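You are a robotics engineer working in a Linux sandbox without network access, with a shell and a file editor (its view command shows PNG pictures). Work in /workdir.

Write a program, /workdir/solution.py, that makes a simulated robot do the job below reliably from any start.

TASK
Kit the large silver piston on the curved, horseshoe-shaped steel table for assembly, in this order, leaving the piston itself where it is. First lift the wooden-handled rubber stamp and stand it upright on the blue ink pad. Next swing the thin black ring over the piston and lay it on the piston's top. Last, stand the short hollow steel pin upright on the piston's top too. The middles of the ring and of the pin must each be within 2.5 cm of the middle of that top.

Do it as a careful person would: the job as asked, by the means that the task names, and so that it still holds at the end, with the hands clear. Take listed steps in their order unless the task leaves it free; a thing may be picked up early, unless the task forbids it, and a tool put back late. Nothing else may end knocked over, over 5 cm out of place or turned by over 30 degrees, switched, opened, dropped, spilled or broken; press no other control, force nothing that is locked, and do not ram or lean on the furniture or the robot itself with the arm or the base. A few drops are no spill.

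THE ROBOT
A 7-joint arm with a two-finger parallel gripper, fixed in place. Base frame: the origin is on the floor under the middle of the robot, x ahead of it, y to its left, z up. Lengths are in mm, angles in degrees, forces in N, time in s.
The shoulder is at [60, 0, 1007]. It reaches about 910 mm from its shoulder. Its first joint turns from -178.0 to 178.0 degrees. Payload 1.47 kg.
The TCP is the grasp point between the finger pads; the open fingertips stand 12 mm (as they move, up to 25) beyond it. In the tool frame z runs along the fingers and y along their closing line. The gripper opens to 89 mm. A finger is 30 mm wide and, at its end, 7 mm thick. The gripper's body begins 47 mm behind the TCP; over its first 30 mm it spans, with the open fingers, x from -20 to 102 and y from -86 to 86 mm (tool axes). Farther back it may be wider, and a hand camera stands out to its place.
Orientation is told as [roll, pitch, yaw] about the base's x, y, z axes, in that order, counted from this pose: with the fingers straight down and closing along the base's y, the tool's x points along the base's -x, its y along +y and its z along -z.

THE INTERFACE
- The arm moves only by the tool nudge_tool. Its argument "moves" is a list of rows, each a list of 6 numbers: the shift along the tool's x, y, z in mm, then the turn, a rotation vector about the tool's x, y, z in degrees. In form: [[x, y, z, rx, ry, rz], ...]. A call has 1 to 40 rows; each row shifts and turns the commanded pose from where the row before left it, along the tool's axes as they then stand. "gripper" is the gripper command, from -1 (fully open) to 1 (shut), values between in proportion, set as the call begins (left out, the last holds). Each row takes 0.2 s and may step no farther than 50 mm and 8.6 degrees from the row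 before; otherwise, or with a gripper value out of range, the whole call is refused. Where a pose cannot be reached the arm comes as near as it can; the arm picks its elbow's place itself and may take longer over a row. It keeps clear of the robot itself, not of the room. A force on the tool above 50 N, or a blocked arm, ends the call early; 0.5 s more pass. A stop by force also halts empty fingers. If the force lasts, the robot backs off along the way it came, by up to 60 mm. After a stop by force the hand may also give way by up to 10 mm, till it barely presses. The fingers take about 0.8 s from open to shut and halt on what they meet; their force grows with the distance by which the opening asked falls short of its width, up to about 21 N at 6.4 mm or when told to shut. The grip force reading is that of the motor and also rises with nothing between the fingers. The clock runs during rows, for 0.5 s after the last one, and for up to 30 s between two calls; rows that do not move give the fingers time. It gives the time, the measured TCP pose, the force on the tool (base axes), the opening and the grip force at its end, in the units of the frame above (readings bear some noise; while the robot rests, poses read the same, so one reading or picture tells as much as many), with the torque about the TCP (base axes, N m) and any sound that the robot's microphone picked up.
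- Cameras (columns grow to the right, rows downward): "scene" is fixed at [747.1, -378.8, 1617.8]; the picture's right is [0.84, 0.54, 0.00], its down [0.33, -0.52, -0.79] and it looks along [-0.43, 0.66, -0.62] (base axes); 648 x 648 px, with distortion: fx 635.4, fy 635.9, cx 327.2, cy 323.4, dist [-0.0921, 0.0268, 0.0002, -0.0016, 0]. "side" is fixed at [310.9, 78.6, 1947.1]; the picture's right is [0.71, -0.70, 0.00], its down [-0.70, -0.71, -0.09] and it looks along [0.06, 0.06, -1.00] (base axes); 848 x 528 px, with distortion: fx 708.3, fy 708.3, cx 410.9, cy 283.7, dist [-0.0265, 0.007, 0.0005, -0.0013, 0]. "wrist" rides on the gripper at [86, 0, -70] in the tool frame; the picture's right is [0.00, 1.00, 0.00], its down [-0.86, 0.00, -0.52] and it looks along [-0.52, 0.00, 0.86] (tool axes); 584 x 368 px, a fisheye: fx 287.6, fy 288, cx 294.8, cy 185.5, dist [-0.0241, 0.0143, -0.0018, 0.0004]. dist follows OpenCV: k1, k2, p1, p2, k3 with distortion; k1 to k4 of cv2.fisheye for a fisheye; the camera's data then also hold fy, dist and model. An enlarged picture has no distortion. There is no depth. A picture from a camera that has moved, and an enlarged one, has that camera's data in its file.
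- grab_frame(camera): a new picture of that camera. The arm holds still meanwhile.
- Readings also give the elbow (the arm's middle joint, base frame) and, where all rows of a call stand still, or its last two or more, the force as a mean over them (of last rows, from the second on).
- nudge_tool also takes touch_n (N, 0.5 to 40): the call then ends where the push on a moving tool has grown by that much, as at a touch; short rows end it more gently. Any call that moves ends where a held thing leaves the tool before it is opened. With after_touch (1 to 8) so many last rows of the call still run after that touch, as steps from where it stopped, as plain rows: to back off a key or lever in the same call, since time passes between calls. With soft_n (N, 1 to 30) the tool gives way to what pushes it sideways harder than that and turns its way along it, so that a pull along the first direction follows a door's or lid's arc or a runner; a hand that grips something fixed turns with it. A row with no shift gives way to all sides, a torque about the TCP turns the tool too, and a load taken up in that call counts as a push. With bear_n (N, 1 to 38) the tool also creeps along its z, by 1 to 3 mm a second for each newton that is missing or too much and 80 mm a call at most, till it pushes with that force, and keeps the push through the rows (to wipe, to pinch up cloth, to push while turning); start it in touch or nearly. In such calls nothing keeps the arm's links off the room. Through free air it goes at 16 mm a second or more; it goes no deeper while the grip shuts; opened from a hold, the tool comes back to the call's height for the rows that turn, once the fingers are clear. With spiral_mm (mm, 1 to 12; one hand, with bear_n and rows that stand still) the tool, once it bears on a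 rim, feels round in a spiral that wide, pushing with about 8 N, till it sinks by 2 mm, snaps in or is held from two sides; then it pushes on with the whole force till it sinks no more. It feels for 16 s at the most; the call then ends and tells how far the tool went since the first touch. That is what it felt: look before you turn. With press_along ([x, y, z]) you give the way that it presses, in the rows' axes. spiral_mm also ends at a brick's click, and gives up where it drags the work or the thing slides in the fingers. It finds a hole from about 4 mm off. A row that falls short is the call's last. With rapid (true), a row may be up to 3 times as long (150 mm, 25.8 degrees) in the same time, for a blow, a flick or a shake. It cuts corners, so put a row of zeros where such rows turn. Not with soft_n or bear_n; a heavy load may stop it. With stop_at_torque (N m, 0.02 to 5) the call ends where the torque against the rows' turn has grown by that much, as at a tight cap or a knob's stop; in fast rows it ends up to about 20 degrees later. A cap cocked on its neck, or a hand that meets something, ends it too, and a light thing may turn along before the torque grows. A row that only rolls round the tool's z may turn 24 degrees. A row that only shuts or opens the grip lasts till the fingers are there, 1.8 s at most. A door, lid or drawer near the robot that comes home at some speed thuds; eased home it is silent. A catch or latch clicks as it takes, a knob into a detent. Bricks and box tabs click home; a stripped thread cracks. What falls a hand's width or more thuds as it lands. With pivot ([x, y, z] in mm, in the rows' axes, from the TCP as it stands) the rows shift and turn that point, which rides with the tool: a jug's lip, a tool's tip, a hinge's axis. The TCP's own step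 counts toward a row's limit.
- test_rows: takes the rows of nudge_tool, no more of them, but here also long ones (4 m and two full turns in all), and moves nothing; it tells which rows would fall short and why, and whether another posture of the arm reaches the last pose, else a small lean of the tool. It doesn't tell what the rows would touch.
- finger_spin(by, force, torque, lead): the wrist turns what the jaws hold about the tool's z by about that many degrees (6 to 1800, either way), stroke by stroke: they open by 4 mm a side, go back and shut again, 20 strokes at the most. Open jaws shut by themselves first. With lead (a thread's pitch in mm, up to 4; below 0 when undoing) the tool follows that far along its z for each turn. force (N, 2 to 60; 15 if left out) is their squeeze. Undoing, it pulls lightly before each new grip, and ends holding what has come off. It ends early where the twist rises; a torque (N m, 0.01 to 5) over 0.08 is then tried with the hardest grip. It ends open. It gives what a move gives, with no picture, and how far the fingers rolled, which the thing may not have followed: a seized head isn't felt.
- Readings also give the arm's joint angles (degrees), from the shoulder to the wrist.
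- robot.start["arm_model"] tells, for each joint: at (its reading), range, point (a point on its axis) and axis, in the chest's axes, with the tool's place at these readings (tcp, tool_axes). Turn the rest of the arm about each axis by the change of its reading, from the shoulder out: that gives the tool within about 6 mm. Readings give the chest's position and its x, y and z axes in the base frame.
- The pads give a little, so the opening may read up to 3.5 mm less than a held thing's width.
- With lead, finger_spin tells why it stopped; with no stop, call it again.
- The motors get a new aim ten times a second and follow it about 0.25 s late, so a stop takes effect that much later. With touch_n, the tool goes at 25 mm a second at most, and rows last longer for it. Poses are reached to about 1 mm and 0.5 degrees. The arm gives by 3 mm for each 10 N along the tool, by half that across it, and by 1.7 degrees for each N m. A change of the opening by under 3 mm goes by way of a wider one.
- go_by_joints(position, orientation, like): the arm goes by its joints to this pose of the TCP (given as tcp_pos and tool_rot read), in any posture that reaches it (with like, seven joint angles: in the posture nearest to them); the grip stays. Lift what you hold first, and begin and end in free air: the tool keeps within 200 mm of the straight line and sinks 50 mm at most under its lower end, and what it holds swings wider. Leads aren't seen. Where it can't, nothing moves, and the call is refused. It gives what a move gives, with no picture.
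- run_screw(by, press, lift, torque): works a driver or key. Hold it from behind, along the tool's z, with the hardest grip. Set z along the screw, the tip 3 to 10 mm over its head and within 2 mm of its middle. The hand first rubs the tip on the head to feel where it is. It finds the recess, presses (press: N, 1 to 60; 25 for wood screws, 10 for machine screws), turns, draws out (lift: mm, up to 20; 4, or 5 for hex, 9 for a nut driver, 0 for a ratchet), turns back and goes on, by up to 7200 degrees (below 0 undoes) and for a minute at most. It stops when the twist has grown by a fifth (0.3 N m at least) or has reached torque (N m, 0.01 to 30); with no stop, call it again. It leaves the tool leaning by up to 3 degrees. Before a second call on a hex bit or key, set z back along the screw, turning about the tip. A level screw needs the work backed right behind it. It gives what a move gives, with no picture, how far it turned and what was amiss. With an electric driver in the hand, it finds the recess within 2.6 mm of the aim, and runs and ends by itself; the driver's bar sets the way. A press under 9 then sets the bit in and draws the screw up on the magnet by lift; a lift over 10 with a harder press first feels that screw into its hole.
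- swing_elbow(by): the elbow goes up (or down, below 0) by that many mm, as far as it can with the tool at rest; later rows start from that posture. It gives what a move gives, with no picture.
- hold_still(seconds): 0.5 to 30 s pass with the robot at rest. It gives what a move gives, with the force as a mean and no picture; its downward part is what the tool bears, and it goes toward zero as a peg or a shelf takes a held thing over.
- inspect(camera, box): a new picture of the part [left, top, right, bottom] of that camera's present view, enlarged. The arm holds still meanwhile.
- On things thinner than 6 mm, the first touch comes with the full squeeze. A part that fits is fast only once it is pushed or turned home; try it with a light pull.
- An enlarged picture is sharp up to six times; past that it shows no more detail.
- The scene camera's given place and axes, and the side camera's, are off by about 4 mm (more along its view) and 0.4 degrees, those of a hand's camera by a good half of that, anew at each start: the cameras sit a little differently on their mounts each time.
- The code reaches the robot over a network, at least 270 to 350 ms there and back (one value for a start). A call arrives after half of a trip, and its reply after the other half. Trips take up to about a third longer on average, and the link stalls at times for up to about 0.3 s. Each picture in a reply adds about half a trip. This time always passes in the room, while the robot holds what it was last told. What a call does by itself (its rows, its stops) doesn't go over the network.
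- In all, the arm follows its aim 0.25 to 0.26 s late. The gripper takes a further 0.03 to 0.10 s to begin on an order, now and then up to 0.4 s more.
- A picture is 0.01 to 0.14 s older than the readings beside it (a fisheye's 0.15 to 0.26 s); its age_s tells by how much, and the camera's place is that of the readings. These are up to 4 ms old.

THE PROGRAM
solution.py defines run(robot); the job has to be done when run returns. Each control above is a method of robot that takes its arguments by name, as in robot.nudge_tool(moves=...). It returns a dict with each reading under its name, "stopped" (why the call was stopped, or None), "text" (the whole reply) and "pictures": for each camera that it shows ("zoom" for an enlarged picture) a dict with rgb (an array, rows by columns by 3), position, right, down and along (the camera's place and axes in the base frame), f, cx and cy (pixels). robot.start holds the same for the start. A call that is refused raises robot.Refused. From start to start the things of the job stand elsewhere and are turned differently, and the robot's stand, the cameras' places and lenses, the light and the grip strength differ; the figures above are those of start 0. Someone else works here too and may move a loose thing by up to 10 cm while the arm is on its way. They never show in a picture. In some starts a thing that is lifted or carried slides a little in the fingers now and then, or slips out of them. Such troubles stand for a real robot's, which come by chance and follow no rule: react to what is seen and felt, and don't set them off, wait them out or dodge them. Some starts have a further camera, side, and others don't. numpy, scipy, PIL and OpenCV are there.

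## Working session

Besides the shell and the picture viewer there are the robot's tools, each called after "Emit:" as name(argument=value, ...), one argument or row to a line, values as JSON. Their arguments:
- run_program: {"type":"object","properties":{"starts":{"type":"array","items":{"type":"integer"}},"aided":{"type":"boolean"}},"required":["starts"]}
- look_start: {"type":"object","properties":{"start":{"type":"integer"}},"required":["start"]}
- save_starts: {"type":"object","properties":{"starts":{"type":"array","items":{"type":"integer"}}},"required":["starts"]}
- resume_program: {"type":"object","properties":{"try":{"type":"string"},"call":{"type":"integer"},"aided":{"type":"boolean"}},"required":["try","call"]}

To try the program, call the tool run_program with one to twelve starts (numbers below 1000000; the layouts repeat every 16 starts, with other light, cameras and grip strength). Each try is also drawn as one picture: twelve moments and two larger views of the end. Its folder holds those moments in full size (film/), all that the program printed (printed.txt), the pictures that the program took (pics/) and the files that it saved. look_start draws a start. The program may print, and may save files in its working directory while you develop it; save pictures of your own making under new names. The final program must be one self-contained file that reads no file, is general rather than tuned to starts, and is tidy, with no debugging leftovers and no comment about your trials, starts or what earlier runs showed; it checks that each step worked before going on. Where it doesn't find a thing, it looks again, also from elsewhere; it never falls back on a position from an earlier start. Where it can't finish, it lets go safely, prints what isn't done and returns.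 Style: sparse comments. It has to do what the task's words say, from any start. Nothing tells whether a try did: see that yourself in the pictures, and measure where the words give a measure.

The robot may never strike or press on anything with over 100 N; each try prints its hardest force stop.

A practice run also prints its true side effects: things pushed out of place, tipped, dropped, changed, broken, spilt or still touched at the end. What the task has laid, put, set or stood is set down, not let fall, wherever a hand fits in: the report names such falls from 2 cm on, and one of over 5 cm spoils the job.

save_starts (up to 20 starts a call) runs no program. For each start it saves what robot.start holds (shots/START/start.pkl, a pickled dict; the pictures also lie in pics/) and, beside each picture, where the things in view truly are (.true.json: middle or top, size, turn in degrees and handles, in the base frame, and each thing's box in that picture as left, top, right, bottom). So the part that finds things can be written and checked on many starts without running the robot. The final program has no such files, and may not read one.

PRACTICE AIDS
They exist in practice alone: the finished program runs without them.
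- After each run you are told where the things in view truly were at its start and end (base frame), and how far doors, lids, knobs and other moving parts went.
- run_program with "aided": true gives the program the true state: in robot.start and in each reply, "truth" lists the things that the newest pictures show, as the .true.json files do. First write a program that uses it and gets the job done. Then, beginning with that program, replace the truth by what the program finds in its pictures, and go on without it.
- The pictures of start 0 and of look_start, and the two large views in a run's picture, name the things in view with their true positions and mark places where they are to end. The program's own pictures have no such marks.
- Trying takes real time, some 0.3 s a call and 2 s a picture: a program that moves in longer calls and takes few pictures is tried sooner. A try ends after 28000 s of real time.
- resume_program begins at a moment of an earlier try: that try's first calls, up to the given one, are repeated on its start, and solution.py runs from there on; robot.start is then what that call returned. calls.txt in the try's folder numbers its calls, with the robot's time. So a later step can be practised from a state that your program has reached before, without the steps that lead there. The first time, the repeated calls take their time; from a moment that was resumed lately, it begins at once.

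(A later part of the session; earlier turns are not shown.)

```bash
cd /workdir; sed -n 1,460p dev/core.py
```

```text
"""Kits the large piston: the stamp onto the ink pad, then the ring and the pin onto the piston's top."""
from dataclasses import dataclass, replace
from itertools import product

import cv2
import numpy as np
from scipy.spatial.transform import Rotation

STEPS = (('stamp', 'pad'), ('ring', 'piston'), ('pin', 'piston'))


class Setback(Exception):
    """An attempt failed, and another may work."""


class Stuck(Exception):
    """The job cannot go on."""


# ---------------------------------------------------------------- things

def turn(axes, degrees):
    return Rotation.from_euler(axes, degrees, degrees=True).as_matrix()


def wrap(degrees, period=360):
    return (degrees + period / 2) % period - period / 2


def apart(a, b):
    return np.linalg.norm(a[:2] - b[:2])


def spread(places, distance, count):
    """The first places that do not lie close to an earlier one."""
    kept = []
    for xy in places:
        if len(kept) < count and all(apart(xy, other) > distance for other in kept):
            kept.append(xy)
    return kept


def lathe(*profile):
    a = np.linspace(0, 2 * np.pi, 40, endpoint=False)
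    return np.vstack([np.c_[r * np.cos(a), r * np.sin(a), np.full(len(a), z)] for r, z in profile])


def block(length, width, *heights):
    steps = np.linspace(-0.5, 0.5, 7)
    return np.array(list(product(length * steps, width * steps, heights)))


# Convex parts from the foot up, each with or without the thing's tint.
PARTS = {
    'piston': [(lathe((61.3, 125)), 0), (lathe((37.8, 125)), 0)],
    'pad': [(block(89, 59, 1, 12), 0), (block(79, 49, 13), 1)],
    'ring': [(lathe((36.5, 2)), 1), (lathe((33, 2)), 0)],
    'pin': [(lathe((10.3, 0), (10.3, 30), (10.3, 60)), 0), (lathe((10.3, 60)), 1), (lathe((6.6, 60)), 0)],
    'bolt': [(lathe((20, 0), (20, 16)), 0), (lathe((20, 16)), 0), (lathe((6, 16)), 0)],
    'stamp': [(block(53, 29, 4, 20), 1), (block(52, 28, 20), 1), (lathe((7, 20), (7.5, 44)), 1),
              (lathe((9, 44), (14.3, 52), (14.3, 56), (12.5, 66), (9, 70)), 1)],
}
# A lying pin shows a streak of light along its back.
LYING = {'pin': [PARTS['pin'][0], (block(2, 9, 1, 59) - [8, 0, 0], 1)], 'stamp': [PARTS['stamp'][i] for i in (0, 2, 3)]}
TINT = {'pad': 'blue', 'ring': 'dark', 'pin': 'light', 'stamp': 'wood'}
# Ways to rest: the turn from upright, the place of a mark on the thing's axis, its height, the period of the yaw.
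RESTS = {
    'piston': {'up': (np.eye(3), 125, 125, 0)},
    'pad': {'up': (np.eye(3), 13, 13, 180)},
    'ring': {'up': (np.eye(3), 2, 2, 0)},
    'bolt': {'up': (np.eye(3), 16, 16, 0)},
    'pin': {'up': (np.eye(3), 60, 60, 0), 'side': (turn('y', 90), 30, 11, 180)},
    'stamp': {'up': (np.eye(3), 56, 56, 180), 'side': (turn('zy', [90, 91]), 56, 14.5, 360),
              'end': (turn('y', 104), 56, 14.5, 360)},
}
# The least match at which a close look counts as having seen the thing.
SURE = {'piston': 0.4, 'pad': 0.45, 'ring': 0.5, 'bolt': 0.5, 'pin': 0.52, 'stamp': 0.58}
# The height and half size of the surfaces that can carry a thing.
TOPS = {'pad': (13, np.array([45, 30])), 'piston': (123, 62)}
# The width and length, and the place on the axis to grasp when upright and when lying.
GRIPS = {'stamp': (28, 70, 52, 56), 'pin': (22, 60, 42, 38)}
# The ring is pinched by its wall, which is this thick between flat fingers.
RING_RADIUS, RING_WALL = 33, 7


@dataclass
class Thing:
    kind: str
    xy: np.ndarray
    floor: float
    yaw: float = 0.0
    rest: str = 'up'
    score: float = 0.0

    @property
    def mark(self):
        return np.array([*self.xy, self.floor + RESTS[self.kind][self.rest][2]])

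    @property
    def axes(self):
        return turn('z', self.yaw) @ RESTS[self.kind][self.rest][0]

    @property
    def yaws(self):
        return np.arange(0, RESTS[self.kind][self.rest][3] or 1, 15)

    @property
    def top(self):
        return self.floor + TOPS[self.kind][0]

    @property
    def sure(self):
        return self.score >= SURE[self.kind]

    def at(self, points):
        return (np.asarray(points) - [0, 0, RESTS[self.kind][self.rest][1]]) @ self.axes.T + self.mark

    def parts(self):
        return [(self.at(points), tint) for points, tint in (PARTS if self.rest == 'up' else LYING)[self.kind]]

    def outline(self):
        return np.vstack([points for points, _ in self.parts()])

    def cloud(self):
        """Points that fill the room which the thing takes up."""
        foot = np.array([*self.xy, self.floor])
        points = np.vstack([foot + (self.outline() - foot) * [a, a, b] for a in (1, 0.4) for b in (1, 0.8, 0.6, 0.4, 0.2)])
        return points[np.unique(np.round(points / 5), axis=0, return_index=True)[1]]

    def covers(self, xy):
        offset, half = ((xy - self.xy) @ self.axes[:2, :2]), TOPS[self.kind][1]
        return np.all(np.abs(offset) < half) if self.kind == 'pad' else np.linalg.norm(offset) < half


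# ---------------------------------------------------------------- vision

class View:
    def __init__(self, picture, hidden=()):
        self.cam = picture
        self.eye = np.asarray(picture['position'], float)
        self.axes = np.array([picture['right'], picture['down'], picture['along']], float)
        self.blurred = {0: np.log(np.asarray(picture['rgb'], np.float32) + 10)}
        self.grey = self.blurred[0].mean(2)
        warmth = self.blurred[0][..., 0] - self.blurred[0][..., 2]
        self.cast = float(np.median(warmth[self.grey >= min(np.log(30), np.median(self.grey))]))
        self.valid = np.ones(self.grey.shape, np.uint8)
        for points in hidden:
            cv2.fillConvexPoly(self.valid, cv2.convexHull(np.clip(self.project(points), -5000, 5000).astype(np.int32)), 0)

    def project(self, points):
        cam = self.cam
        x, y, z = np.moveaxis((np.asarray(points) - self.eye) @ self.axes.T, -1, 0)
        k = cam.get('dist', np.zeros(5))
        r = np.hypot(x, y) + 1e-9
        if cam.get('model') == 'fisheye':
            angle = np.arctan2(r, z)
            scale = angle * np.polyval([*k[::-1], 1], angle * angle) / r
            a, b = x * scale, y * scale
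        else:
            depth = np.maximum(z, r / 2)
            x, y = x / depth, y / depth
            r2 = x * x + y * y
            scale = np.polyval([k[4], k[1], k[0], 1], r2)
            a = x * scale + 2 * k[2] * x * y + k[3] * (r2 + 2 * x * x)
            b = y * scale + 2 * k[3] * x * y + k[2] * (r2 + 2 * y * y)
        return np.stack([cam['cx'] + cam['f'] * a, cam['cy'] + cam.get('fy', cam['f']) * b], -1).astype(np.float32)

    def steep(self, point, degrees):
        return self.eye[2] - point[2] > np.cos(np.radians(degrees)) * np.linalg.norm(self.eye - point)

    def shows(self, thing):
        uv = self.project(thing.outline()[None])
        return self.steep(thing.mark, 52) and cv2.remap(self.valid, uv, None, cv2.INTER_NEAREST).mean() > 0.85

    def plan(self, centre, n, step, tint):
        """Edge directions, tint, edge strength and visibility on a level square, n steps round centre."""
        grid = np.arange(-n, n + 1) * step
        x, y = np.meshgrid(grid + centre[0], grid + centre[1])
        uv = self.project(np.dstack([x, y, np.full_like(x, centre[2])]))
        seen = cv2.erode(cv2.remap(self.valid, uv, None, cv2.INTER_NEAREST), np.ones((5, 5), np.uint8)) > 0
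        if not seen.any():
            return None
        pixels = int(step * self.cam['f'] / np.linalg.norm(self.eye - centre) + 0.3)
        pixels *= pixels > 1
        if pixels not in self.blurred:
            self.blurred[pixels] = cv2.GaussianBlur(self.blurred[0], (0, 0), 0.4 * pixels)
        image = cv2.remap(self.blurred[pixels], uv, None, cv2.INTER_CUBIC, borderMode=cv2.BORDER_REPLICATE)
        if tint in ('dark', 'light'):
            kernel = np.ones((2 * int(4.5 / step) + 1,) * 2, np.uint8)
            colour = cv2.morphologyEx(image.mean(2), cv2.MORPH_BLACKHAT if tint == 'dark' else cv2.MORPH_TOPHAT, kernel) - 0.05
        else:
            colour = (image[..., 0] - image[..., 2] - self.cast) * (1 if tint == 'wood' else -1) - 0.15
        edges = edge_field(image, seen)
        plan = np.dstack([edges, np.clip(colour / 0.25, 0, 1), np.linalg.norm(edges, axis=2), seen])
        return (plan * seen[..., None]).astype(np.float32)


def edge_field(image, seen=None):
    """Gradient direction at twice its angle, so of either sign; of length 1 on clear edges."""
    image = cv2.GaussianBlur(image, (0, 0), 0.8)
    gx = np.atleast_3d(cv2.Sobel(image, cv2.CV_32F, 1, 0, scale=1 / 8))
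    gy = np.atleast_3d(cv2.Sobel(image, cv2.CV_32F, 0, 1, scale=1 / 8))
    xx, yy, xy = (gx * gx).mean(2), (gy * gy).mean(2), (gx * gy).mean(2)
    noise = 0.25 ** 2 if seen is None else max(0.012 ** 2, 6 * np.percentile((xx + yy)[seen], 25))
    return np.dstack([xx - yy, 2 * xy]) / (xx + yy + noise)[..., None]


def sketch(thing, eye, step, alone):
    """The template of a thing as seen from eye, on the level plane through its mark; if alone, with a calm surround."""
    mark, shapes = thing.mark, []
    for points, tint in thing.parts():
        points = eye + (points - eye) * (eye[2] - mark[2]) / np.maximum(eye[2] - points[:, 2:], 5)
        shapes.append(((points[:, :2] - mark[:2]) / step, tint))
    near, far = int(2 + 3 / step), int(3 + 10 / step)
    n = int(max(np.abs(points).max() for points, _ in shapes)) + far + 2
    image, colour = np.zeros((2, 6 * n + 3, 6 * n + 3), np.float32)
    for level, (points, tint) in enumerate(shapes):
        outline = cv2.convexHull(np.round(((points + n) * 3 + 1) * 16).astype(np.int32))
        cv2.fillConvexPoly(image, outline, level + 1, shift=4)
        cv2.fillConvexPoly(colour, outline, tint, shift=4)
    image, colour = (cv2.resize(a, (2 * n + 1,) * 2, interpolation=cv2.INTER_AREA) for a in (image, colour))
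    edges = edge_field(image)
    edges /= np.linalg.norm(edges, axis=2).sum()
    away = cv2.distanceTransform(((colour if thing.kind == 'ring' else image) == 0).astype(np.uint8), cv2.DIST_L2, 3)
    halo = (away > near) & (away <= far)
    halo = alone * halo / halo.sum()
    share = 1
    if colour.any():
        colour, share = 0.4 * (colour / colour.sum() - halo), 0.6
    return np.dstack([share * edges, colour, -0.6 * share * halo, np.linalg.norm(edges, axis=2)]).astype(np.float32)


def fit(views, thing, reach, step, twists):
    """The best match of the thing in the views, within reach of where it is thought to be."""
    turned = [replace(thing, yaw=thing.yaw + twist) for twist in (twists if len(thing.yaws) > 1 else [0])]
    m = int(reach / step)
    total = np.zeros((len(turned), 2 * m + 1, 2 * m + 1), np.float32)
    for view in views:
        if not view.steep(thing.mark, 70):
            continue
        templates = [sketch(t, view.eye, step, reach > 15) for t in turned]
        n = max(len(template) for template in templates) // 2
        plan = view.plan(thing.mark, m + n, step, TINT.get(thing.kind))
        for k, template in enumerate(templates if plan is not None else []):
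            part = slice(n - len(template) // 2, len(plan) - n + len(template) // 2)
            match, sight = (cv2.matchTemplate(plan[part, part, c].copy(), template[..., c].copy(), cv2.TM_CCORR)
                            for c in (slice(4), 4))
            scores = np.maximum(match, 0) / np.maximum(sight, 0.6)
            total[k] += (cv2.dilate(scores, np.ones((5, 5), np.uint8)) if len(views) > 1 else scores) ** 2
    k, row, col = np.unravel_index(total.argmax(), total.shape)
    return replace(turned[k], xy=thing.xy + (np.array([col, row]) - m) * step, score=float(np.sqrt(total[k, row, col])))


def refine(view, thing):
    rough = fit([view], thing, 15, 1.2, range(-12, 13, 6))
    return fit([view], rough, 4, 0.6, (-3, 0, 3))


def by_score(things):
    return sorted(things, key=lambda thing: -thing.score)


def best(things):
    return by_score(things)[0]


def black_all_round(view, ring):
    """Tells the ring from the chamfer of the piston's recess, which is as wide but only dark in parts."""
    points = ring.at(lathe(*[(r, 2) for r in range(28, 44)])).reshape(16, -1, 3)
    grey = cv2.remap(view.grey, view.project(points), None, cv2.INTER_LINEAR)
    return np.percentile(np.minimum(grey[0], grey[-1]) - grey[3:-3].min(0), 28) > 0.58


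# ---------------------------------------------------------------- arm

DOWN = np.diag([-1.0, 1.0, -1.0])
OPEN = 88.9


def tip(width):
    """How far the fingertips stand beyond the grasp point."""
    return np.sqrt(55 ** 2 - (35.5 - (OPEN - min(width, OPEN)) / 2) ** 2) - 30


def hand(width):
    """Boxes (low and high corner) round the fingers, then round the body and the camera, in tool axes."""
    a, t = width / 2, tip(width)
    finger = np.array([[[-15, a, t - 14], [15, a + 8, t]], [[-15, a, t - 40], [15, a + 18, t - 14]],
                       [[-18, a - 8, -80], [18, a + 43, t - 40]]])
    body = [[[-22, -50, -150], [110, 50, -47]], [[-65, -50, -280], [50, 50, -82]]]
    return np.concatenate([finger, np.sort(finger * [1, -1, 1], axis=1), body])


def opening(width):
    return min(OPEN, width + 30)


def corners(box):
    return np.array(list(product(*np.transpose(box))))


def frame(pose):
    """The tool's axes in a pose: x, y, z, the heading of the camera's side and the fingers' lean toward it."""
    return turn('yz', [pose[4], pose[3] + 180]) @ DOWN


def on_floor(xy, floor, heading, lean, width):
    """The pose with the open fingertips on the floor and the lowest part of the pads beside xy."""
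    pose = np.array([0, 0, 0, heading, lean], float)
    axes, side, reach = frame(pose), -np.sign(lean), tip(opening(width))
    pose[:3] = *xy - axes[:2] @ [8 * side, 0, reach - 6], floor - axes[2] @ [15 * side, 0, reach]
    return pose


def raised(pose, by):
    return pose + [0, 0, by, 0, 0]


def line(start, goal, step):
    n = max(1, np.linalg.norm((goal - start)[:3]) / step, np.linalg.norm((goal - start)[3:]) / np.clip(step / 3, 3, 8))
    return list(np.linspace(start, goal, int(np.ceil(n)) + 1)[1:])


def clearance(pose, boxes, points):
    local = ((points - pose[:3]) @ frame(pose))[:, None]
    outside = np.maximum(np.maximum(boxes[:, 0] - local, local - boxes[:, 1]), 0)
    return np.sqrt((outside ** 2).sum(2).min(initial=1e6))


class Arm:
    def __init__(self, robot):
        self.robot = robot
        self.model = {key: np.array(value, float) for key, value in robot.start['arm_model'].items()}
        self.chest = np.array(robot.start['chest axes']).T, np.array(robot.start['chest position'])
        self.shoulder = self.chest[0] @ self.model['point'][1] + self.chest[1]
        self.note(robot.start)

    def note(self, reply):
        self.axes = turn('xyz', reply['tool_rot']) @ DOWN
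        self.width, self.joints = reply['grip_width'], np.array(reply['joint angles'])
        outward = self.bearing(reply['tcp_pos'])
        heading, lean = np.degrees([np.arctan2(self.axes[1, 0], self.axes[0, 0]), np.arcsin(self.axes[2, 0])])
        self.pose = np.array([*reply['tcp_pos'], outward + wrap(heading - outward), lean])
        return reply

    def bearing(self, xy):
        return np.degrees(np.arctan2(xy[1] - self.shoulder[1], xy[0] - self.shoulder[0]))

    def chain(self, joints):
        """The joints' points and axes, and the tool's place and axes, at these joint angles."""
        model, (rotation, shift) = self.model, self.chest
        turns = Rotation.from_rotvec(model['axis'] * np.radians(joints - model['at'])[:, None]).as_matrix()
        points, axes = [], []
        for point, axis, turned in zip(model['point'], model['axis'], turns):
            points.append(rotation @ point + shift)
            axes.append(rotation @ axis)
            rotation, shift = rotation @ turned, shift + rotation @ (point - turned @ point)
        return np.array(points), np.array(axes), rotation @ model['tcp'] + shift, rotation @ model['tool_axes'].T

    def towards(self, joints, pose, free=1):
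        """The joint angles after one least step toward the pose, and how far off they were."""
        points, axes, place, tool = self.chain(joints)
        error = np.r_[pose[:3] - place, 200 * Rotation.from_matrix(frame(pose) @ tool.T).as_rotvec()]
        jacobian = np.c_[np.cross(axes, place - points), 200 * axes].T * free
        change = np.degrees(jacobian.T @ np.linalg.solve(jacobian @ jacobian.T + 100 * np.eye(6), error))
        return joints + change / max(1, np.abs(change).max() / 25), np.linalg.norm(error)

    def spare(self, joints):
        """The degrees left before an end stop, a straight elbow or wrist, or an upper arm that leans into the room behind."""
        low, high = self.model['range'].T
        ends = np.minimum(joints - low, high - joints) - [4, 4, 4, 4, 4, 4, 18]
        return min(*ends, joints[1] + 43, joints[3] - 42, abs(joints[5]) - 11)

    def posture(self, pose):
        """Joint angles for the pose with the elbow on top, or None if it cannot be reached with some to spare."""
        outward = self.bearing(pose)
        joints = np.array([outward, -20, 0, 100, 0, 100, outward - pose[3]])
        for _ in range(30):
            joints, error = self.towards(joints, pose, [1, 1, 0, 1, 1, 1, 1])
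            if error < 0.5:
                return joints if self.spare(joints) > 4 else None
        return None

    def manages(self, poses, joints=None):
        """Whether the joints can take the tool through the poses, from these angles or from where they are."""
        joints = self.joints if joints is None else joints
        least = min(0, self.spare(joints) - 1)
        for pose in poses:
            for _ in range(3):
                joints, error = self.towards(joints, pose)
            if error > 3 or self.spare(joints) < least:
                return False
        return True

    def follow(self, poses, **options):
        """Goes through the poses; tells whether a touch ended that."""
        for first in range(0, len(poses), 40):
            rows, place, axes = [], self.pose[:3], self.axes
            for pose in poses[first:first + 40]:
                rotation = Rotation.from_matrix(axes.T @ frame(pose)).as_rotvec(degrees=True)
                rows.append(np.r_[axes.T @ (pose[:3] - place), rotation].tolist())
                place, axes = pose[:3], frame(pose)
            reply = self.note(self.robot.nudge_tool(moves=rows, **options))
            if reply['stopped'] and 'as much as was asked' in reply['stopped']:
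                return True
            if reply['stopped'] or np.linalg.norm(self.pose[:3] - place) > 12:
                raise Setback(reply['stopped'] or 'the arm fell short')
        return False

    def move(self, goal, step, **options):
        return self.follow(line(self.pose, goal, step), **options)

    def fly(self, goal):
        """Goes by the joints, so that the elbow ends on top; does nothing if that is out of reach or hardly a move."""
        joints = self.posture(goal)
        if joints is None or (np.linalg.norm((goal - self.pose)[:3]) < 25 and np.abs(joints - self.joints).max() < 15):
            return
        orientation = Rotation.from_matrix(frame(goal) @ DOWN).as_euler('xyz', degrees=True)
        try:
            reply = self.note(self.robot.go_by_joints(position=goal[:3].tolist(), orientation=orientation.tolist(),
                                                      like=joints.tolist()))
        except self.robot.Refused:
            return self.move(goal, 35)
        if reply['stopped']:
            raise Setback(reply['stopped'])

    def grip(self, width):
        if abs(width - self.width) > 1:
            self.note(self.robot.nudge_tool(moves=[[0] * 6] * 4, gripper=float(1 - 2 * width / OPEN)))


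# ---------------------------------------------------------------- job

# Heights over the table: of a carried thing, of the hand as it aims, and of the hand on its way.
LIFT, NEAR, CRUISE = 15, 112, 285
# How far a carry runs on until the loss of its load has stopped it.
OVERRUN = 70


@dataclass
class Hold:
    """A pose of the hand on a thing, and the turn about the closing line that would stand the thing up."""
    thing: Thing
    pose: np.ndarray
    width: float
    swing: float = 0.0
    cost: float = 0.0

    @property
    def above(self):
        return np.r_[self.pose[:2], self.thing.floor + NEAR, self.pose[3:]]

    @property
    def depth(self):
        """How far the hand has to rise to be clear of the thing."""
        return 22 if self.thing.kind == 'ring' else 48

    def held(self, points):
        """Points of the resting thing in tool axes."""
        return (points - self.pose[:3]) @ frame(self.pose)
```

```bash
cd /workdir; sed -n 460,920p dev/core.py
```

```text
        return (points - self.pose[:3]) @ frame(self.pose)


class Job:
    def __init__(self, robot):
        self.robot = robot
        self.arm = Arm(robot)
        self.things, self.places = {}, []
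        self.table = self.load = None
        self.views = [View(picture) for picture in robot.start['pictures'].values()]
        self.set_down, self.done = set(), set()
        self.setbacks = 0

    # ---- looking

    def view(self, picture, *others):
        solids = [corners(box + [[-2], [2]]) for box in hand(self.arm.width)[:6]]
        if self.load and self.load.thing.kind != 'ring':
            solids += [self.load.held(points) for points, _ in self.load.thing.parts()]
        return View(picture, [points @ self.arm.axes.T + self.arm.pose[:3] for points in solids] + list(others))

    def look(self, skip=None):
        """Takes a hand picture and keeps up with the things that it shows."""
        view = self.view(self.robot.grab_frame(camera='wrist')['pictures']['wrist'])
        for kind, thing in self.things.items():
            if kind not in (skip, 'bolt') and thing.floor < self.table + 8 and view.shows(thing):
                seen = refine(view, thing)
                if seen.score < 0.35:
                    rivals = [t for t in self.search([view], kind, thing.xy, 110) if t.rest == thing.rest]
                    seen = best([seen] + [refine(view, t) for t in rivals[:2]])
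                if seen.sure:
                    self.things[kind] = seen
        return view

    def enlarge(self, view, thing):
        height, width = view.grey.shape
        half = min(height / 2 - 1, (np.ptp(thing.outline()[:, 0]) / 2 + 55) * view.cam['f'] / np.linalg.norm(view.eye - thing.mark))
        u, v = np.clip(view.project(thing.mark), half, [width - 1 - half, height - 1 - half])
        reply = self.robot.inspect(camera='wrist', box=[int(x) for x in (u - half, v - half, u + half, v + half)])
        return self.view(reply['pictures']['zoom'])

    def fixed_views(self):
        cameras = [name for name in self.robot.start['pictures'] if name != 'wrist']
        return [View(self.robot.grab_frame(camera=name)['pictures'][name]) for name in cameras]

    def tiles(self, centre, radius, size):
        count = int(radius / size + 0.5)
        places = [centre + size * np.array(step) for step in product(range(-count, count + 1), repeat=2)]
        return [xy for xy in places if apart(xy, centre) < radius + size * 0.7 and self.in_range(xy, size * 0.7)]

    def in_range(self, xy, slack=0):
        bearing, piston = self.arm.bearing, self.things.get('piston')
        aside = piston and not slack and abs(wrap(bearing(xy) - bearing(piston.xy))) > 100
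        return not aside and 150 - slack < apart(xy, self.arm.shoulder) < 740 + slack

    def bases(self, kind):
        return [self.things[name] for name in TOPS if name in self.things and kind in dict(STEPS)]

    def floor_at(self, xy, kind):
        return max([self.table] + [base.top for base in self.bases(kind) if base.covers(xy)])

    def search(self, views, kind, centre, radius):
        """Likely places of a thing, upright or fallen, on the table or on another thing, best first."""
        size = 120 if kind in ('pin', 'stamp') else 240
        places = [(xy, self.table, size) for xy in self.tiles(centre, radius, size)]
        places += [(xy, base.top, 44) for base in self.bases(kind) if apart(base.xy, centre) < radius + 60
                   for xy in self.tiles(base.xy, 44, 44)]
        guesses = [(Thing(kind, xy, floor, rest=rest), size) for xy, floor, size in places for rest in RESTS[kind]
                   if rest == 'up' or kind in self.things]
        found = [fit(views, guess, size / 2 + 2, 2, guess.yaws) for guess, size in guesses]
        return by_score(thing for thing in found if self.in_range(thing.xy) and apart(thing.xy, centre) < radius + 30
                        and abs(self.floor_at(thing.xy, kind) - thing.floor) < 5)

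    def confirm(self, view, guess):
        close = self.enlarge(view, guess)
        thing, piston = refine(close, guess), self.things['piston']
        in_recess = thing.kind == 'ring' and apart(thing.xy, piston.xy) < 8 and 'pin' not in self.done
        return thing if thing.sure and (not in_recess or black_all_round(close, thing)) else None

    def guesses(self, kind):
        """Where the thing was; then the likeliest places round there, seen from two sides; then those in all cameras."""
        last, piston = self.things.get(kind), self.things['piston'].xy
        if last is None:
            yield from self.search(self.views, kind, piston, 700)[:2]
        else:
            if last.score:
                yield last
            across = turn('z', self.arm.bearing(last.xy))[:2, 1] * (45 + 15 * (self.setbacks % 3))
            views = [self.overlook(last.xy + side * across, kind) for side in (-1, 1)]
            nearby = self.search(views, kind, last.xy, 200)[:16]
            yield from by_score(fit(views, thing, 8, 1.2, (-7, 0, 7)) for thing in nearby)[:5]
        views = self.fixed_views()
        views += [self.overlook(xy, kind) for xy in [piston] + self.places] + self.fixed_views()
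        yield from self.search(views, kind, piston, 700)[:6]

    def find(self, kind):
        for guess in self.guesses(kind):
            thing = self.confirm(self.overlook(guess.xy, kind), guess)
            if thing:
                if kind == 'pin' and thing.rest == 'side':
                    # Its ends look alike; the foot is the one that has stayed nearer to where it was.
                    foot = self.things[kind].at([0, 0, 0])
                    thing.yaw += 180 * (apart(thing.at([0, 0, 60]), foot) < apart(thing.at([0, 0, 0]), foot))
                self.things[kind] = thing
                return thing
        raise Stuck(f'the {kind} was not found')

    def find_piston(self):
        """Finds the piston that carries the stamp, and the table's height from the size of its top."""
        shoulder, height = self.arm.shoulder, self.arm.pose[2]
        for attempt in range(4):
            pistons = [fit(self.views, Thing('piston', xy, top - 125), 180, 4, [0])
                       for top in np.arange(height - 400, height - 70, 25) for xy in self.tiles(shoulder[:2], 740, 360)]
            pistons = by_score(p for p in pistons if self.in_range(p.xy))[:24]
            stamps = [Thing('stamp', p.xy, p.top) for p in pistons]
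            piston = best(replace(p, score=p.score + 2 * fit(self.views, s, 24, 3, s.yaws).score) for p, s in zip(pistons, stamps))
            self.table = piston.floor
            view = self.overlook(piston.xy + [30 * attempt, -30 * attempt])
            piston = best(fit([view], replace(piston, floor=piston.floor + dz), 70, 2, [0]) for dz in range(-60, 61, 6))
            close = self.enlarge(view, piston)
            ray = (piston.xy - close.eye[:2]) / (piston.mark[2] - close.eye[2])
            piston = best(fit([close], replace(piston, xy=piston.xy + ray * dz, floor=piston.floor + dz), 4, 0.6, [0])
                          for dz in range(-8, 9))
            stamp = Thing('stamp', piston.xy, piston.top)
            stamp = refine(close, fit([close], stamp, 45, 1.5, stamp.yaws))
            if piston.sure and (stamp.sure or attempt):
                self.views.append(view)
                self.table = piston.floor
                self.things.update(piston=piston, stamp=stamp)
                return
            self.views = self.fixed_views() + [view]
        raise Stuck('the piston was not found')

    # ---- moving

    def obstacles(self, skip=None):
        return np.vstack([np.zeros((0, 3))] + [thing.cloud() for kind, thing in self.things.items() if kind != skip])

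    def aloft(self, xy, z):
        """A pose about over xy with the camera outward, leaning and drawn in as far as the reach demands."""
        shoulder = self.arm.shoulder
        radius = apart(xy, shoulder)
        for more in range(0, 60, 2):
            share = (max(radius, 335) - max(0, more - 12) * 6) / radius
            pose = np.array([*shoulder[:2] + share * (xy - shoulder[:2]), z, self.arm.bearing(xy), min(12 + more, 24)])
            if self.arm.posture(pose) is not None:
                return pose
        raise Stuck('a place is out of reach')

    def rise(self):
        arm, top = self.arm, self.aloft(self.arm.pose[:2], self.table + CRUISE)
        if arm.pose[2] < top[2] - 15:
            shifts = [turn('z', top[3])[:, 0] * outward for outward in (0, -60, 60, -120, 120)]
            ways = (self.way(np.r_[top[:3] + shift, turned]) for shift in shifts for turned in (arm.pose[3:], top[3:]))
            arm.follow(next(filter(arm.manages, ways), None) or self.way(top))

    def overlook(self, xy, skip=None):
        self.rise()
        self.arm.fly(self.aloft(xy, self.table + CRUISE))
        return self.look(skip)

    def gap(self):
        return 15 if not self.load or self.load.thing.kind == 'ring' else 25

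    def route(self, goal, step):
        """A straight way; but a load meets or leaves the piston on the ring's side, well over the table, and unturning."""
        start, piston, via = self.arm.pose, self.things.get('piston'), []
        if self.load:
            near, far = sorted((start, goal), key=lambda pose: apart(pose, piston.xy))
            if apart(near, piston.xy) < 80 and apart(far, piston.xy) > 230:
                way = self.places[0] - piston.xy
                via = [np.r_[piston.xy + 170 * way / np.linalg.norm(way), near[2:]]]
        stops = [np.r_[pose[:2], start[2], pose[3:]] if self.load else pose for pose in (start, *via, goal)]
        return np.array([start] + [pose for a, b in zip(stops, stops[1:]) for pose in line(a, b, step)])

    def way(self, goal):
        """Poses that lead to goal over what is in between; a load is kept low."""
        start, load, gap = self.arm.pose, self.load, self.gap()
        step, climb = (18, 42) if load else (30, 35)
        boxes, points = hand(self.arm.width), self.obstacles()
        hull = np.vstack([corners(box) for box in boxes])
        if load:
            outline = load.held(load.thing.outline())
            hull, boxes = np.vstack([hull, outline]), np.concatenate([boxes, [[outline.min(0), outline.max(0)]]])
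        path = self.route(goal, step)
        path[-1, 2] = goal[2]
        for i, pose in enumerate(path):
            low = self.table + LIFT - (hull @ frame(pose)[2]).min()
            low = low if load and 0 < i < len(path) - 1 else max(low, pose[2])
            close = points[np.linalg.norm(points[:, :2] - pose[:2], axis=1) < 260]
            pose[2] = max(low, self.table + CRUISE)
            while pose[2] > low and (room := clearance(pose, boxes, close) - gap) > 0.5:
                pose[2] = max(low, pose[2] - room)
        index = np.arange(len(path))
        path[:, 2] = (path[:, 2] - climb * np.abs(index - index[:, None])).max(1)
        return line(start, path[0], 30) + list(path[1:]) + line(path[-1], goal, step)

    def rooms(self, holds):
        """For each hold, how far the open hand keeps from other things and its body from the floor."""
        thing = holds[0].thing
        points = self.obstacles(thing.kind)
        points = points[points[:, 2] > thing.floor + 3]
        for hold in holds:
            boxes = hand(opening(hold.width))
            lowest = hold.pose[2] + (np.vstack([corners(box) for box in boxes[6:]]) @ frame(hold.pose)[2]).min()
            yield min(lowest - thing.floor, *(clearance(raised(hold.pose, share * hold.depth), boxes, points) for share in (0, 0.5, 1)))

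    def ranked(self, holds):
        """The possible holds, those with the most room for the hand and the easiest posture first."""
        favourite, rated = 45 * ((self.setbacks + 1) % 3 - 1), []
        for hold, room in zip(holds, self.rooms(holds)):
            postures = [self.arm.posture(raised(hold.pose, by)) for by in (0, hold.depth)] if room > 3 else [None]
            if all(joints is not None for joints in postures):
                strain = 0.3 * abs(postures[0][6] - favourite) + 8 * max(0, -33 - postures[0][1])
                rated.append((hold.cost + strain - 10 * min(room, 20), hold))
        return [hold for _, hold in sorted(rated, key=lambda entry: entry[0])]

    def carry(self, holds, height):
        """Takes the load to this height over the first of the holds that the arm can get to."""
        for hold in holds:
            way = self.way(raised(hold.pose, height))
            if self.arm.manages(way + [hold.pose]):
                self.arm.follow(way)
                self.check_grip()
                return hold
        raise Setback('there is no way to set the load down')

    def headings(self, xy):
        return self.arm.bearing(xy) + np.arange(-140, 141, 10)

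    # ---- handling

    def grasps(self, thing):
        """Ways to take the thing. A fallen one is best taken aslant, so that a quarter turn of the hand stands it up."""
        headings = self.headings(thing.xy)
        if thing.kind == 'ring':
            walls = [(thing.xy + turn('z', heading)[:2, 1] * side * RING_RADIUS, heading) for heading in headings for side in (-1, 1)]
            return [Hold(thing, on_floor(xy, thing.floor, heading, lean, RING_WALL), RING_WALL, cost=12 * abs(lean))
                    for (xy, heading), lean in product(walls, (0, -12, 12, 22))]
        width, length, upright, lying = GRIPS[thing.kind]
        if thing.rest == 'up':
            piston = self.things['piston']
            least = self.aloft(piston.xy, piston.top + NEAR)[4]
            return [Hold(thing, np.array([*thing.at([0, 0, upright]), heading, lean]), width, cost=cost)
                    for heading, (lean, cost) in product(headings, ((least, 0), (24, 12), (-24, 120)))]
        holds, outward = [], self.arm.bearing(thing.xy)
        stem = {'pin': (22, width), 'stamp': (12, 30 if thing.rest == 'end' else 54)}[thing.kind]
        ways = [(about, lying, width) for about in (-30, 0, 30, 150, 180, 210)]
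        ways += [(0, *stem), (180, *stem), (90, length / 2, length), (270, length / 2, length)]
        for (about, place, span), lean in product(ways, range(-30, 56, 17)):
            pose = on_floor(thing.at([0, 0, place])[:2], thing.floor, outward + wrap(thing.yaw + about - outward), lean, span)
            swing = {(0, lying, -30): 1, (180, lying, 55): -1}.get((about, place, lean), 0) * (98 if thing.rest == 'end' else 90)
            holds.append(Hold(thing, pose, span, swing, 0 if swing else 200 + span + abs(lean) + 60 * bool(about % 90)))
        return holds

    def handy(self, thing):
        """Whether the thing can be taken again, and stood up if it lies."""
        return bool(self.ranked([hold for hold in self.grasps(thing) if hold.swing or thing.rest == 'up']))

    def fly_over(self, holds):
        """Turns the hand for the first of the holds that it can come down to from the present height."""
        arm = self.arm
        for hold, outward in product(holds, (0, -40, 40, -80, 80, -120, 120)):
            top = np.r_[hold.pose[:2] + turn('z', arm.bearing(hold.pose))[:2, 0] * outward, arm.pose[2], hold.pose[3:]]
            joints = arm.posture(top)
            if joints is not None and arm.manages(line(top, hold.above, 30) + line(hold.above, hold.pose, 30), joints):
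                arm.fly(top)
                return hold
        raise Setback('there is no room for the hand')

    def approach(self, thing):
        """Brings the open hand over the thing, and aims anew from there."""
        arm, kind = self.arm, thing.kind
        hold = self.fly_over(self.ranked(self.grasps(thing)))
        arm.grip(opening(hold.width))
        arm.follow(self.way(hold.above))
        seen = refine(self.look(kind), thing)
        twist = 0 if thing.rest == 'up' else seen.yaw - thing.yaw
        xy = seen.xy + turn('z', twist)[:2, :2] @ (hold.pose[:2] - thing.xy)
        hold = replace(hold, thing=seen, pose=np.r_[xy, hold.pose[2:] + [0, twist, 0]])
        self.things[kind] = seen if seen.sure else replace(thing, score=0)
        if not seen.sure or min(self.rooms([hold])) < 1:
            raise Setback(f'things have moved at the {kind}')
        arm.move(np.r_[xy, arm.pose[2], hold.pose[3:]], 10)
        return hold

    def pick(self, thing):
        arm, kind = self.arm, thing.kind
        hold = self.approach(thing)
        low = kind == 'ring' or thing.rest != 'up'
        if arm.move(raised(hold.pose, 16 * low), 5, touch_n=4):
            raise Setback('a finger met something')
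        if low and (not arm.move(raised(hold.pose, -14), 2, touch_n=2.5) or arm.pose[2] > hold.pose[2] + 11):
            raise Setback(f'the fingers did not get down beside the {kind}')
        if thing.rest != 'up':
            arm.move(raised(arm.pose, tip(hold.width) - tip(arm.width)), 5)
        arm.grip(0)
        self.set_down.discard(kind)
        if not self.grips(hold):
            raise Setback(f'the fingers missed the {kind}')
        self.load = replace(hold, pose=np.r_[hold.pose[:2], arm.pose[2], hold.pose[3:]])
        del self.things[kind]
        arm.move(raised(self.load.pose, LIFT), 5)
        self.check_grip()

    def grips(self, hold):
        return abs(self.arm.width - hold.width) < 5

    def holding(self):
        return self.load and self.arm.width > 2

    def check_grip(self):
        if not self.grips(self.load):
            raise Setback('the grip is lost')

    def restings(self, xy, floor, swing=0):
        """Holds that rest the load at xy: as it rested, or stood up by the swing."""
        load, holds = self.load, []
        thing = load.thing
        foot = load.held(thing.at([0, 0, 0]) if swing else np.array([*thing.xy, thing.floor]))
        for heading, more in product(self.headings(xy), (0, 6, 12) if thing.kind == 'ring' else [0]):
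            pose = np.array([0, 0, 0, heading, load.pose[4] + swing + more])
            pose[:3] = [*xy, floor] - frame(pose) @ foot
            across = frame(pose) @ frame(load.pose).T @ thing.axes[:, 1]
            yaw = np.degrees(np.arctan2(-across[0], across[1])) if swing else thing.yaw + heading - load.pose[3]
            rested = Thing(thing.kind, xy, floor, yaw, 'up' if swing else thing.rest, score=1)
            holds.append(Hold(rested, pose, load.width, cost=10 * more + 0.1 * abs(heading - self.arm.pose[3])))
        return holds

    def lower(self, hold):
        """Sets the load down by touch, lets go and rises clear of it."""
        arm, pose, kind = self.arm, hold.pose, hold.thing.kind
        arm.move(np.r_[pose[:2], arm.pose[2], pose[3:]], 8)
        if not arm.move(raised(pose, -12), 2, touch_n=2.5):
            raise Setback(f'the {kind} met nothing to rest on')
        early = arm.pose[2] - pose[2]
        if early > 20 and hold.thing.floor > self.table + 100:
            # Held by its very end it hangs askew, and would topple off the piston.
            self.load.pose = raised(self.load.pose, early)
            raise Setback(f'the {kind} has slid in the fingers')
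        self.check_grip()
        self.things[kind], self.load = hold.thing, None
        arm.grip(opening(hold.width))
        arm.move(raised(arm.pose, hold.depth), 10)

    def put_on(self, name):
        for _ in range(4):
            base = self.things[name]
            holds = self.restings(base.xy, base.top)
            for hold in holds if name == 'pad' else []:
                hold.cost += 0.7 * abs(wrap(hold.thing.yaw - base.yaw, 180))
            hold = self.carry(self.ranked(holds), self.gap() + 8)
            view = self.look(name)
            seen = refine(view, base)
            if not seen.sure:
                seen = next(iter(self.search(self.fixed_views() + [view], name, base.xy, 130)), base)
                seen = seen if apart(seen.xy, base.xy) > 15 else base
            self.things[name] = seen
            if apart(seen.xy, base.xy) < 10:
                self.lower(replace(hold, thing=replace(hold.thing, xy=seen.xy), pose=hold.pose + [*seen.xy - base.xy, 0, 0, 0]))
                self.set_down.add(hold.thing.kind)
                return
        raise Setback(f'the {name} keeps moving')

    def put_on_table(self):
        """Sets the load down on a free spot nearby, between places where things have stood."""
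        here, points = self.arm.pose[:2], self.obstacles()
        known = cv2.convexHull(np.float32(self.places + [self.things['piston'].xy, self.load.thing.xy]))
        spots = []
        for xy in self.tiles(here, 400, 16):
            inside = cv2.pointPolygonTest(known, tuple(map(float, xy)), True)
            if inside > -8:
                room = np.linalg.norm(points[:, :2] - xy, axis=1).min()
                spots.append((0.15 * apart(xy, here) - min(room, 100) - min(inside, 20), xy))
        spots = spread([xy for _, xy in sorted(spots, key=lambda spot: spot[0])], 45, 8)
        holds = (hold for swing in (self.load.swing, 0) for xy in spots
                 for hold in self.ranked(self.restings(xy, self.table, swing))[:12:3] if self.handy(hold.thing))
        self.lower(self.carry(holds, LIFT + 5))

    def let_go(self):
        """Sets down what is still held, on the table or at worst right below, and leaves the hand open."""
        arm = self.arm
        try:
            if self.holding():
                self.put_on_table()
        except Setback:
            if self.holding():
                arm.move(raised(arm.pose, self.table - arm.pose[2]), 3, touch_n=2.5)
        if self.load:
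            thing, back = self.load.thing, self.load.pose[:2] - arm.pose[:2]
            xy = arm.pose[:2] + back * min(1, OVERRUN / (np.linalg.norm(back) + 1))
            self.things[thing.kind] = replace(thing, xy=xy, floor=self.table, score=0)
        self.load = None
        arm.grip(max(opening(arm.width), 50))

    def in_place(self, thing, name):
        base = self.things[name]
        return thing.rest == 'up' and abs(thing.floor - base.top) < 5 and apart(thing.xy, base.xy) < 18

    def transfer(self, kind, name):
        for _ in range(12):
            try:
                thing = self.find(kind)
                # What has slipped into place is set down anew, but for the ring, which cannot have fallen far.
                if self.in_place(thing, name) and (kind in self.set_down or kind == 'ring'):
                    return
                self.pick(thing)
                if thing.rest == 'up':
                    self.put_on(name)
                else:
                    self.put_on_table()
            except Setback:
                self.setbacks += 1
                self.let_go()
        raise Stuck(f'the {kind} could not be put on the {name}')

    def work(self):
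        self.find_piston()
        for kind in ('ring', 'pin', 'pad'):
            self.places.append(self.find(kind).xy)
        self.things['bolt'] = best(self.search(self.views, 'bolt', self.things['piston'].xy, 400))
        # The second round checks that the earlier steps still hold.
        for kind, name in 2 * STEPS:
            self.done.discard(kind)
            self.transfer(kind, name)
            self.done.add(kind)

    def withdraw(self):
        self.let_go()
        if self.table is not None:
            self.rise()


def run(robot):
    job = Job(robot)
    try:
        job.work()
    except (Stuck, Setback, robot.Refused) as trouble:
        left = ', '.join(f'the {kind} on the {name}' for kind, name in STEPS if kind not in job.done)
        print(f'Not done: {left} ({trouble}).')
    try:
        job.withdraw()
    except (Stuck, Setback, robot.Refused) as trouble:
        print(f'The hand could not be drawn clear ({trouble}).')
```

```bash
cd /workdir; cat dev/t12.py; echo ------; cat dev/t13.py; echo ------; cat dev/ds.py; echo -----; cat dev/footer.py; echo -----; cat dev/emulate.py; echo; cat dev/mont.py
```

```text
import sys; sys.path.insert(0, 'dev')
from ds import *
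H = []
for r in records('runs/0[12]*'):
    for k in ('stamp', 'pin'):
        t = r['T'].get(k)
        if t is not None and 'wrist' in r['f'] and np.linalg.norm(t[0] - r['arm'][0]) < 45 and r['arm'][2] < 32: H.append((r, k, t))
if __name__ == '__main__':
    print(len(H))
    odd = []
    for r, k, t in H:
        rel = r['arm'][1].T @ (t[0] - r['arm'][0])
        if t[2] > 4 or (r['arm'][0] - t[0])[2] > 24: print(r['f'][5:], k, 'tilt', t[2], rel.round(), r['arm'][2]); odd.append(r['f'])
    fs = [f for f in odd if '021_start68' in f or '019_start48' in f][:2] + [next(r['f'] for r, k, t in H if k == kk and '021_start69' in r['f']) for kk in ('stamp', 'pin')]
    cv2.imwrite('/tmp/m.png', np.hstack([cv2.imread(f)[:, 150:440] for f in fs]))
------
import sys, copy, time; sys.path.insert(0, 'dev')
from t12 import *
def moved(view, p0, R0, pose):
    v = copy.copy(view); Q = frame(pose) @ R0.T
    v.eye = pose[:3] + Q @ (view.eye - p0); v.axes = view.axes @ Q.T
    return v
def analyse(r, k, t, lean0=None):
    p, R, w = r['arm']; view_ = view(r)
    heading, lean = np.degrees([np.arctan2(R[1, 0], R[0, 0]), np.arcsin(R[2, 0])])
    base = Thing(k, p[:2].copy(), p[2] - GRIPS[k][2], t[1]); out = []
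    for tilt in range(-24, 41, 8):
        pose = np.r_[p, heading, lean + tilt]; v = moved(view_, p, R, pose)
        for slide in range(-12, 31, 6):
            f = fit([v], replace(base, floor=base.floor - slide), 14, 1.2, (-16, -8, 0, 8, 16))
            out.append((f.score, tilt, slide, f, pose))
    out.sort(key=lambda o: -o[0])
    return out
if __name__ == '__main__':
    part = int(sys.argv[1])
    for r, k, t in [h for h in H if h[1] == ('stamp', 'pin')[part] and h[0]['f'][5:8] >= '018' or 'start16' in h[0]['f'] and h[1] == ('stamp', 'pin')[part]]:
        if 30 < t[2] < 150: continue
        t0 = time.process_time(); out = analyse(r, k, t); s, tilt, slide, f, pose = out[0]
        c = (f.at([0, 0, GRIPS[k][1] / 2]) - pose[:3]) @ frame(pose); rel = r['arm'][1].T @ (t[0] - r['arm'][0])
        prof = [max(o[0] for o in out if o[1] == a) for a in range(-24, 41, 8)]
        print(r['f'][5:16], int(t[2]), rel.round().astype(int), '->', tilt, slide, c.round().astype(int), (np.array(prof) * 100).astype(int), f'{time.process_time() - t0:.1f}', flush=True)
------
import sys, re, glob, os, json, numpy as np, cv2
sys.path.insert(0, 'dev')
from core import *
NAMES = {'rubber stamp': 'stamp', 'ink pad': 'pad', 'piston ring': 'ring', 'large piston': 'piston', 'piston pin': 'pin'}
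def records(pattern='runs/0*'):
    for d in sorted(glob.glob(pattern)):
        if not os.path.exists(d + '/out.txt'): continue
        T = {}; pend = None; arm = None; out = []; files = iter(sorted((f for f in glob.glob(d + '/pics/*.png') if '/000_' not in f), key=lambda f: int(os.path.basename(f).split('_')[0])))
        for l in open(d + '/out.txt'):
            m = re.match(r'\s*#(\d+) (\w+)', l)
            if m:
                if pend: out.append(dict(pend, T=dict(T)))
                pend = None
                a = re.search(r't[\d.]+ (\[.*?\]) (\[.*?\]) F.*? w([\d.]+)', l)
                if a: arm = (np.array(eval(a[1])), turn('xyz', eval(a[2])) @ DOWN, float(a[3]))
                if m[2] in ('grab_frame', 'inspect'):
                    f = next(files, None)
                    if f and arm and ('zoom' if m[2] == 'inspect' else re.search('camera=(\\w+)', l)[1]) in f: pend = dict(f=f, arm=arm)
            m = re.match(r'\s*TRUE (.*?) (\[.*?\]) yaw (\S+) tilt (\S+)', l)
            if m and m[1] in NAMES: T[NAMES[m[1]]] = (np.array(eval(m[2])), float(m[3]), float(m[4]))
        yield from out
def view(r):
    cam = json.load(open(r['f'][:-4] + '.json')); cam['rgb'] = cv2.imread(r['f'])[..., ::-1]
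    p, R, w = r['arm']
    hid = [corners(b + [[-2], [2]]) @ R.T + p for b in hand(w)[:6]] if 'wrist' in r['f'] or 'zoom' in r['f'] else []
    return View(cam, hid)
if __name__ == '__main__':
    from collections import Counter
    c = Counter()
    for r in records():
        t = r['T'].get('pin')
        if t and 80 < t[2] < 100 and np.linalg.norm(t[0] - r['arm'][0]) > 60: c[(r['f'].split('/')[1], tuple((t[0] / 10).round().astype(int).tolist()), int(t[1]))] += 1
    for k, v in c.items(): print(k, v)
-----


import sys as _sys, time as _time, traceback as _tb
def _show(x):
    if isinstance(x, Thing): return f'<{x.kind} {x.rest} {x.xy[0]:.1f},{x.xy[1]:.1f} z{x.floor:.1f} yaw{x.yaw:.0f} s{x.score:.2f}>'
    if isinstance(x, np.ndarray): return str(np.round(x, 1).tolist()) if x.size < 9 else f'arr{x.shape}'
    if isinstance(x, (list, tuple)): return '[' + ', '.join(_show(y) for y in x[:3]) + (f' ..{len(x)}' if len(x) > 3 else '') + ']'
    if isinstance(x, View): return 'view'
    if isinstance(x, Hold): return f'H{_show(x.pose)}w{x.width}sw{x.swing}'
    if isinstance(x, float): return f'{x:.1f}'
    return str(x)[:60]
_OUT = []; _D = [0]
def _trace(owner, name, pre=False):
    f = getattr(owner, name) if not isinstance(owner, dict) else owner[name]
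    def g(*a, **k):
        args = ', '.join(_show(x) for x in a if not isinstance(x, (Job, Arm)))
        if pre: _OUT.append(' ' * _D[0] + f'> {name}({args})')
        _D[0] += 1; t = _time.process_time()
        try:
            r = f(*a, **k)
        except Exception as e:
            _OUT.append(' ' * _D[0] + f'!! {name}({args}) {e!r}'[:300]); raise
        finally:
            _D[0] -= 1
        if not pre or r is not None: _OUT.append(' ' * _D[0] + f'{name}({args}) = {_show(r)} {_time.process_time() - t:.1f}s')
        return r
    if isinstance(owner, dict): owner[name] = g
    else: setattr(owner, name, g)
for _n in ('find', 'find_piston', 'pick', 'put_on', 'put_on_table', 'let_go', 'lower'):
    if hasattr(Job, _n): _trace(Job, _n, True)
for _n in ('search', 'carry', 'fly_over', 'confirm'): _trace(Job, _n)
for _n in ('refine', 'black_all_round'): _trace(globals(), _n)
class _Spy:
    def __init__(s, robot): s.r = robot; s.start = robot.start; s.Refused = robot.Refused; s.n = 0; s.T = {}; s.tcp = np.zeros(3)
    def __getattr__(s, name):
        def call(**k):
            r = getattr(s.r, name)(**k); s.n += 1
            m = f'#{s.n} {name} ' + ' '.join(f'{a}={len(b) if a == "moves" else _show(b)}' for a, b in k.items() if a not in ('like', 'orientation'))
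            if 'tcp_pos' in r:
                s.tcp = np.array(r['tcp_pos'])
                m += f" t{r['t']} {r['tcp_pos']} {r['tool_rot']} F{r['force'][2]} w{r['grip_width']}/{r['finger_force']} j{np.round(r['joint angles']).astype(int).tolist()}"
                m += ''.join(' | ' + l[:70] for l in r['text'].split('\n') if any(w in l for w in ('stopped', 'heard', 'reach', 'leant')))
            _OUT.append(' ' * _D[0] + m)
            for t in r.get('truth', []):
                o = s.T.get(t['name'])
                if 'tilt' in t and 'small' not in t['name'] and (not o or np.abs(np.subtract(o['centre'], t['centre'])).max() > 1.1 or abs(o['tilt'] - t['tilt']) > 1):
                    _OUT.append(f"          TRUE {t['name']} {t['centre']} yaw {t['yaw']} tilt {t['tilt']} rel {_show(t['centre'] - s.tcp)}"); s.T[t['name']] = t
            return r
        return call
_run = run
def run(robot):
    try:
        (globals().get('_custom') or _run)(_Spy(robot))
    except Exception:
        _OUT.append(_tb.format_exc()); print(_tb.format_exc()[-200:])
    open('out.txt', 'w').write('\n'.join(_OUT) + '\n')
    print('cpu', round(_time.process_time()), '; '.join(l.split('!!')[1].strip().split('(')[0] + ':' + l.split("('")[-1].replace('stopped in row', '')[:34] for l in _OUT if '!!' in l and any(w in l for w in ('pick(', 'put_on(', 'put_on_table(', 'find'))))
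-----

# dev only: lets the load go somewhere along the carry, to practise the recovery
_J = []
_init = Job.__init__
def _init2(self, robot):
    _init(self, robot); _J.append(self)
    _J.append(np.random.default_rng(int(abs(robot.start['pictures']['scene']['position'][0]) * 1000) + _SEED))
    _J.append(list(_KINDS))
Job.__init__ = _init2
_follow = Arm.follow
def _follow2(self, poses, **options):
    job, rng, kinds = _J
    if job.load and job.load.thing.kind in kinds and len(poses) > 9 and not options and job.load.thing.rest == 'up':
        kind = job.load.thing.kind; kinds.remove(kind)
        k = int(rng.uniform(*_RANGE[kind]) * (len(poses) - 3)) + 1
        tilt = [0, 0, 0, 0, rng.choice([-1, 1]) * rng.uniform(*_TILT) * (kind != 'ring')]
        if poses[k][2] > job.table + 115: tilt[4] *= 0.2
        if self.posture(poses[k] + tilt) is None: tilt[4] = abs(tilt[4])
        _follow(self, poses[:k] + line(poses[k - 1], poses[k] + tilt, 16))
        _follow(self, [p + tilt for p in poses[k + 1:k + 5]], gripper=0.3)
        self.grip(0)
        _OUT.append(f'EMULATED {kind} row {k}/{len(poses)} tilt {tilt[4]:.0f}')
        raise Setback('emulated slip')
    return _follow(self, poses, **options)
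Arm.follow = _follow2

if globals().get('_WALL'):
    _grasps = Job.grasps
    Job.grasps = lambda self, thing: [h for h in _grasps(self, thing) if thing.kind != 'ring' or h.pose[4] == _WALL[int(abs(thing.xy[0]) > 440)]]

import sys,cv2,numpy as np
def mont(files,out,cols=3,w=500,h=None,labels=None):
    ims=[]
    for i,f in enumerate(files):
        im=cv2.imread(f) if isinstance(f,str) else f
        if im.ndim==2: im=cv2.cvtColor(im,cv2.COLOR_GRAY2BGR)
        hh=h or w
        s=min(w/im.shape[1],hh/im.shape[0])
        im=cv2.resize(im,None,fx=s,fy=s,interpolation=cv2.INTER_AREA if s<1 else cv2.INTER_CUBIC)
        c=np.zeros((hh,w,3),np.uint8); c[:min(hh,im.shape[0]),:min(w,im.shape[1])]=im[:hh,:w]
        lab=labels[i] if labels else ('/'.join(f.split('/')[-3::2])[:-4] if isinstance(f,str) else '')
        cv2.putText(c,str(lab),(3,14),0,0.45,(0,255,0),1); ims.append(c)
    while len(ims)%cols: ims.append(np.zeros_like(ims[0]))
    cv2.imwrite(out,np.vstack([np.hstack(ims[i:i+cols]) for i in range(0,len(ims),cols)]))
if __name__=='__main__':
    a=sys.argv
    wh=[int(x) for x in a[3].split('x')]
    mont(a[4:],a[1],int(a[2]),*wh)
```

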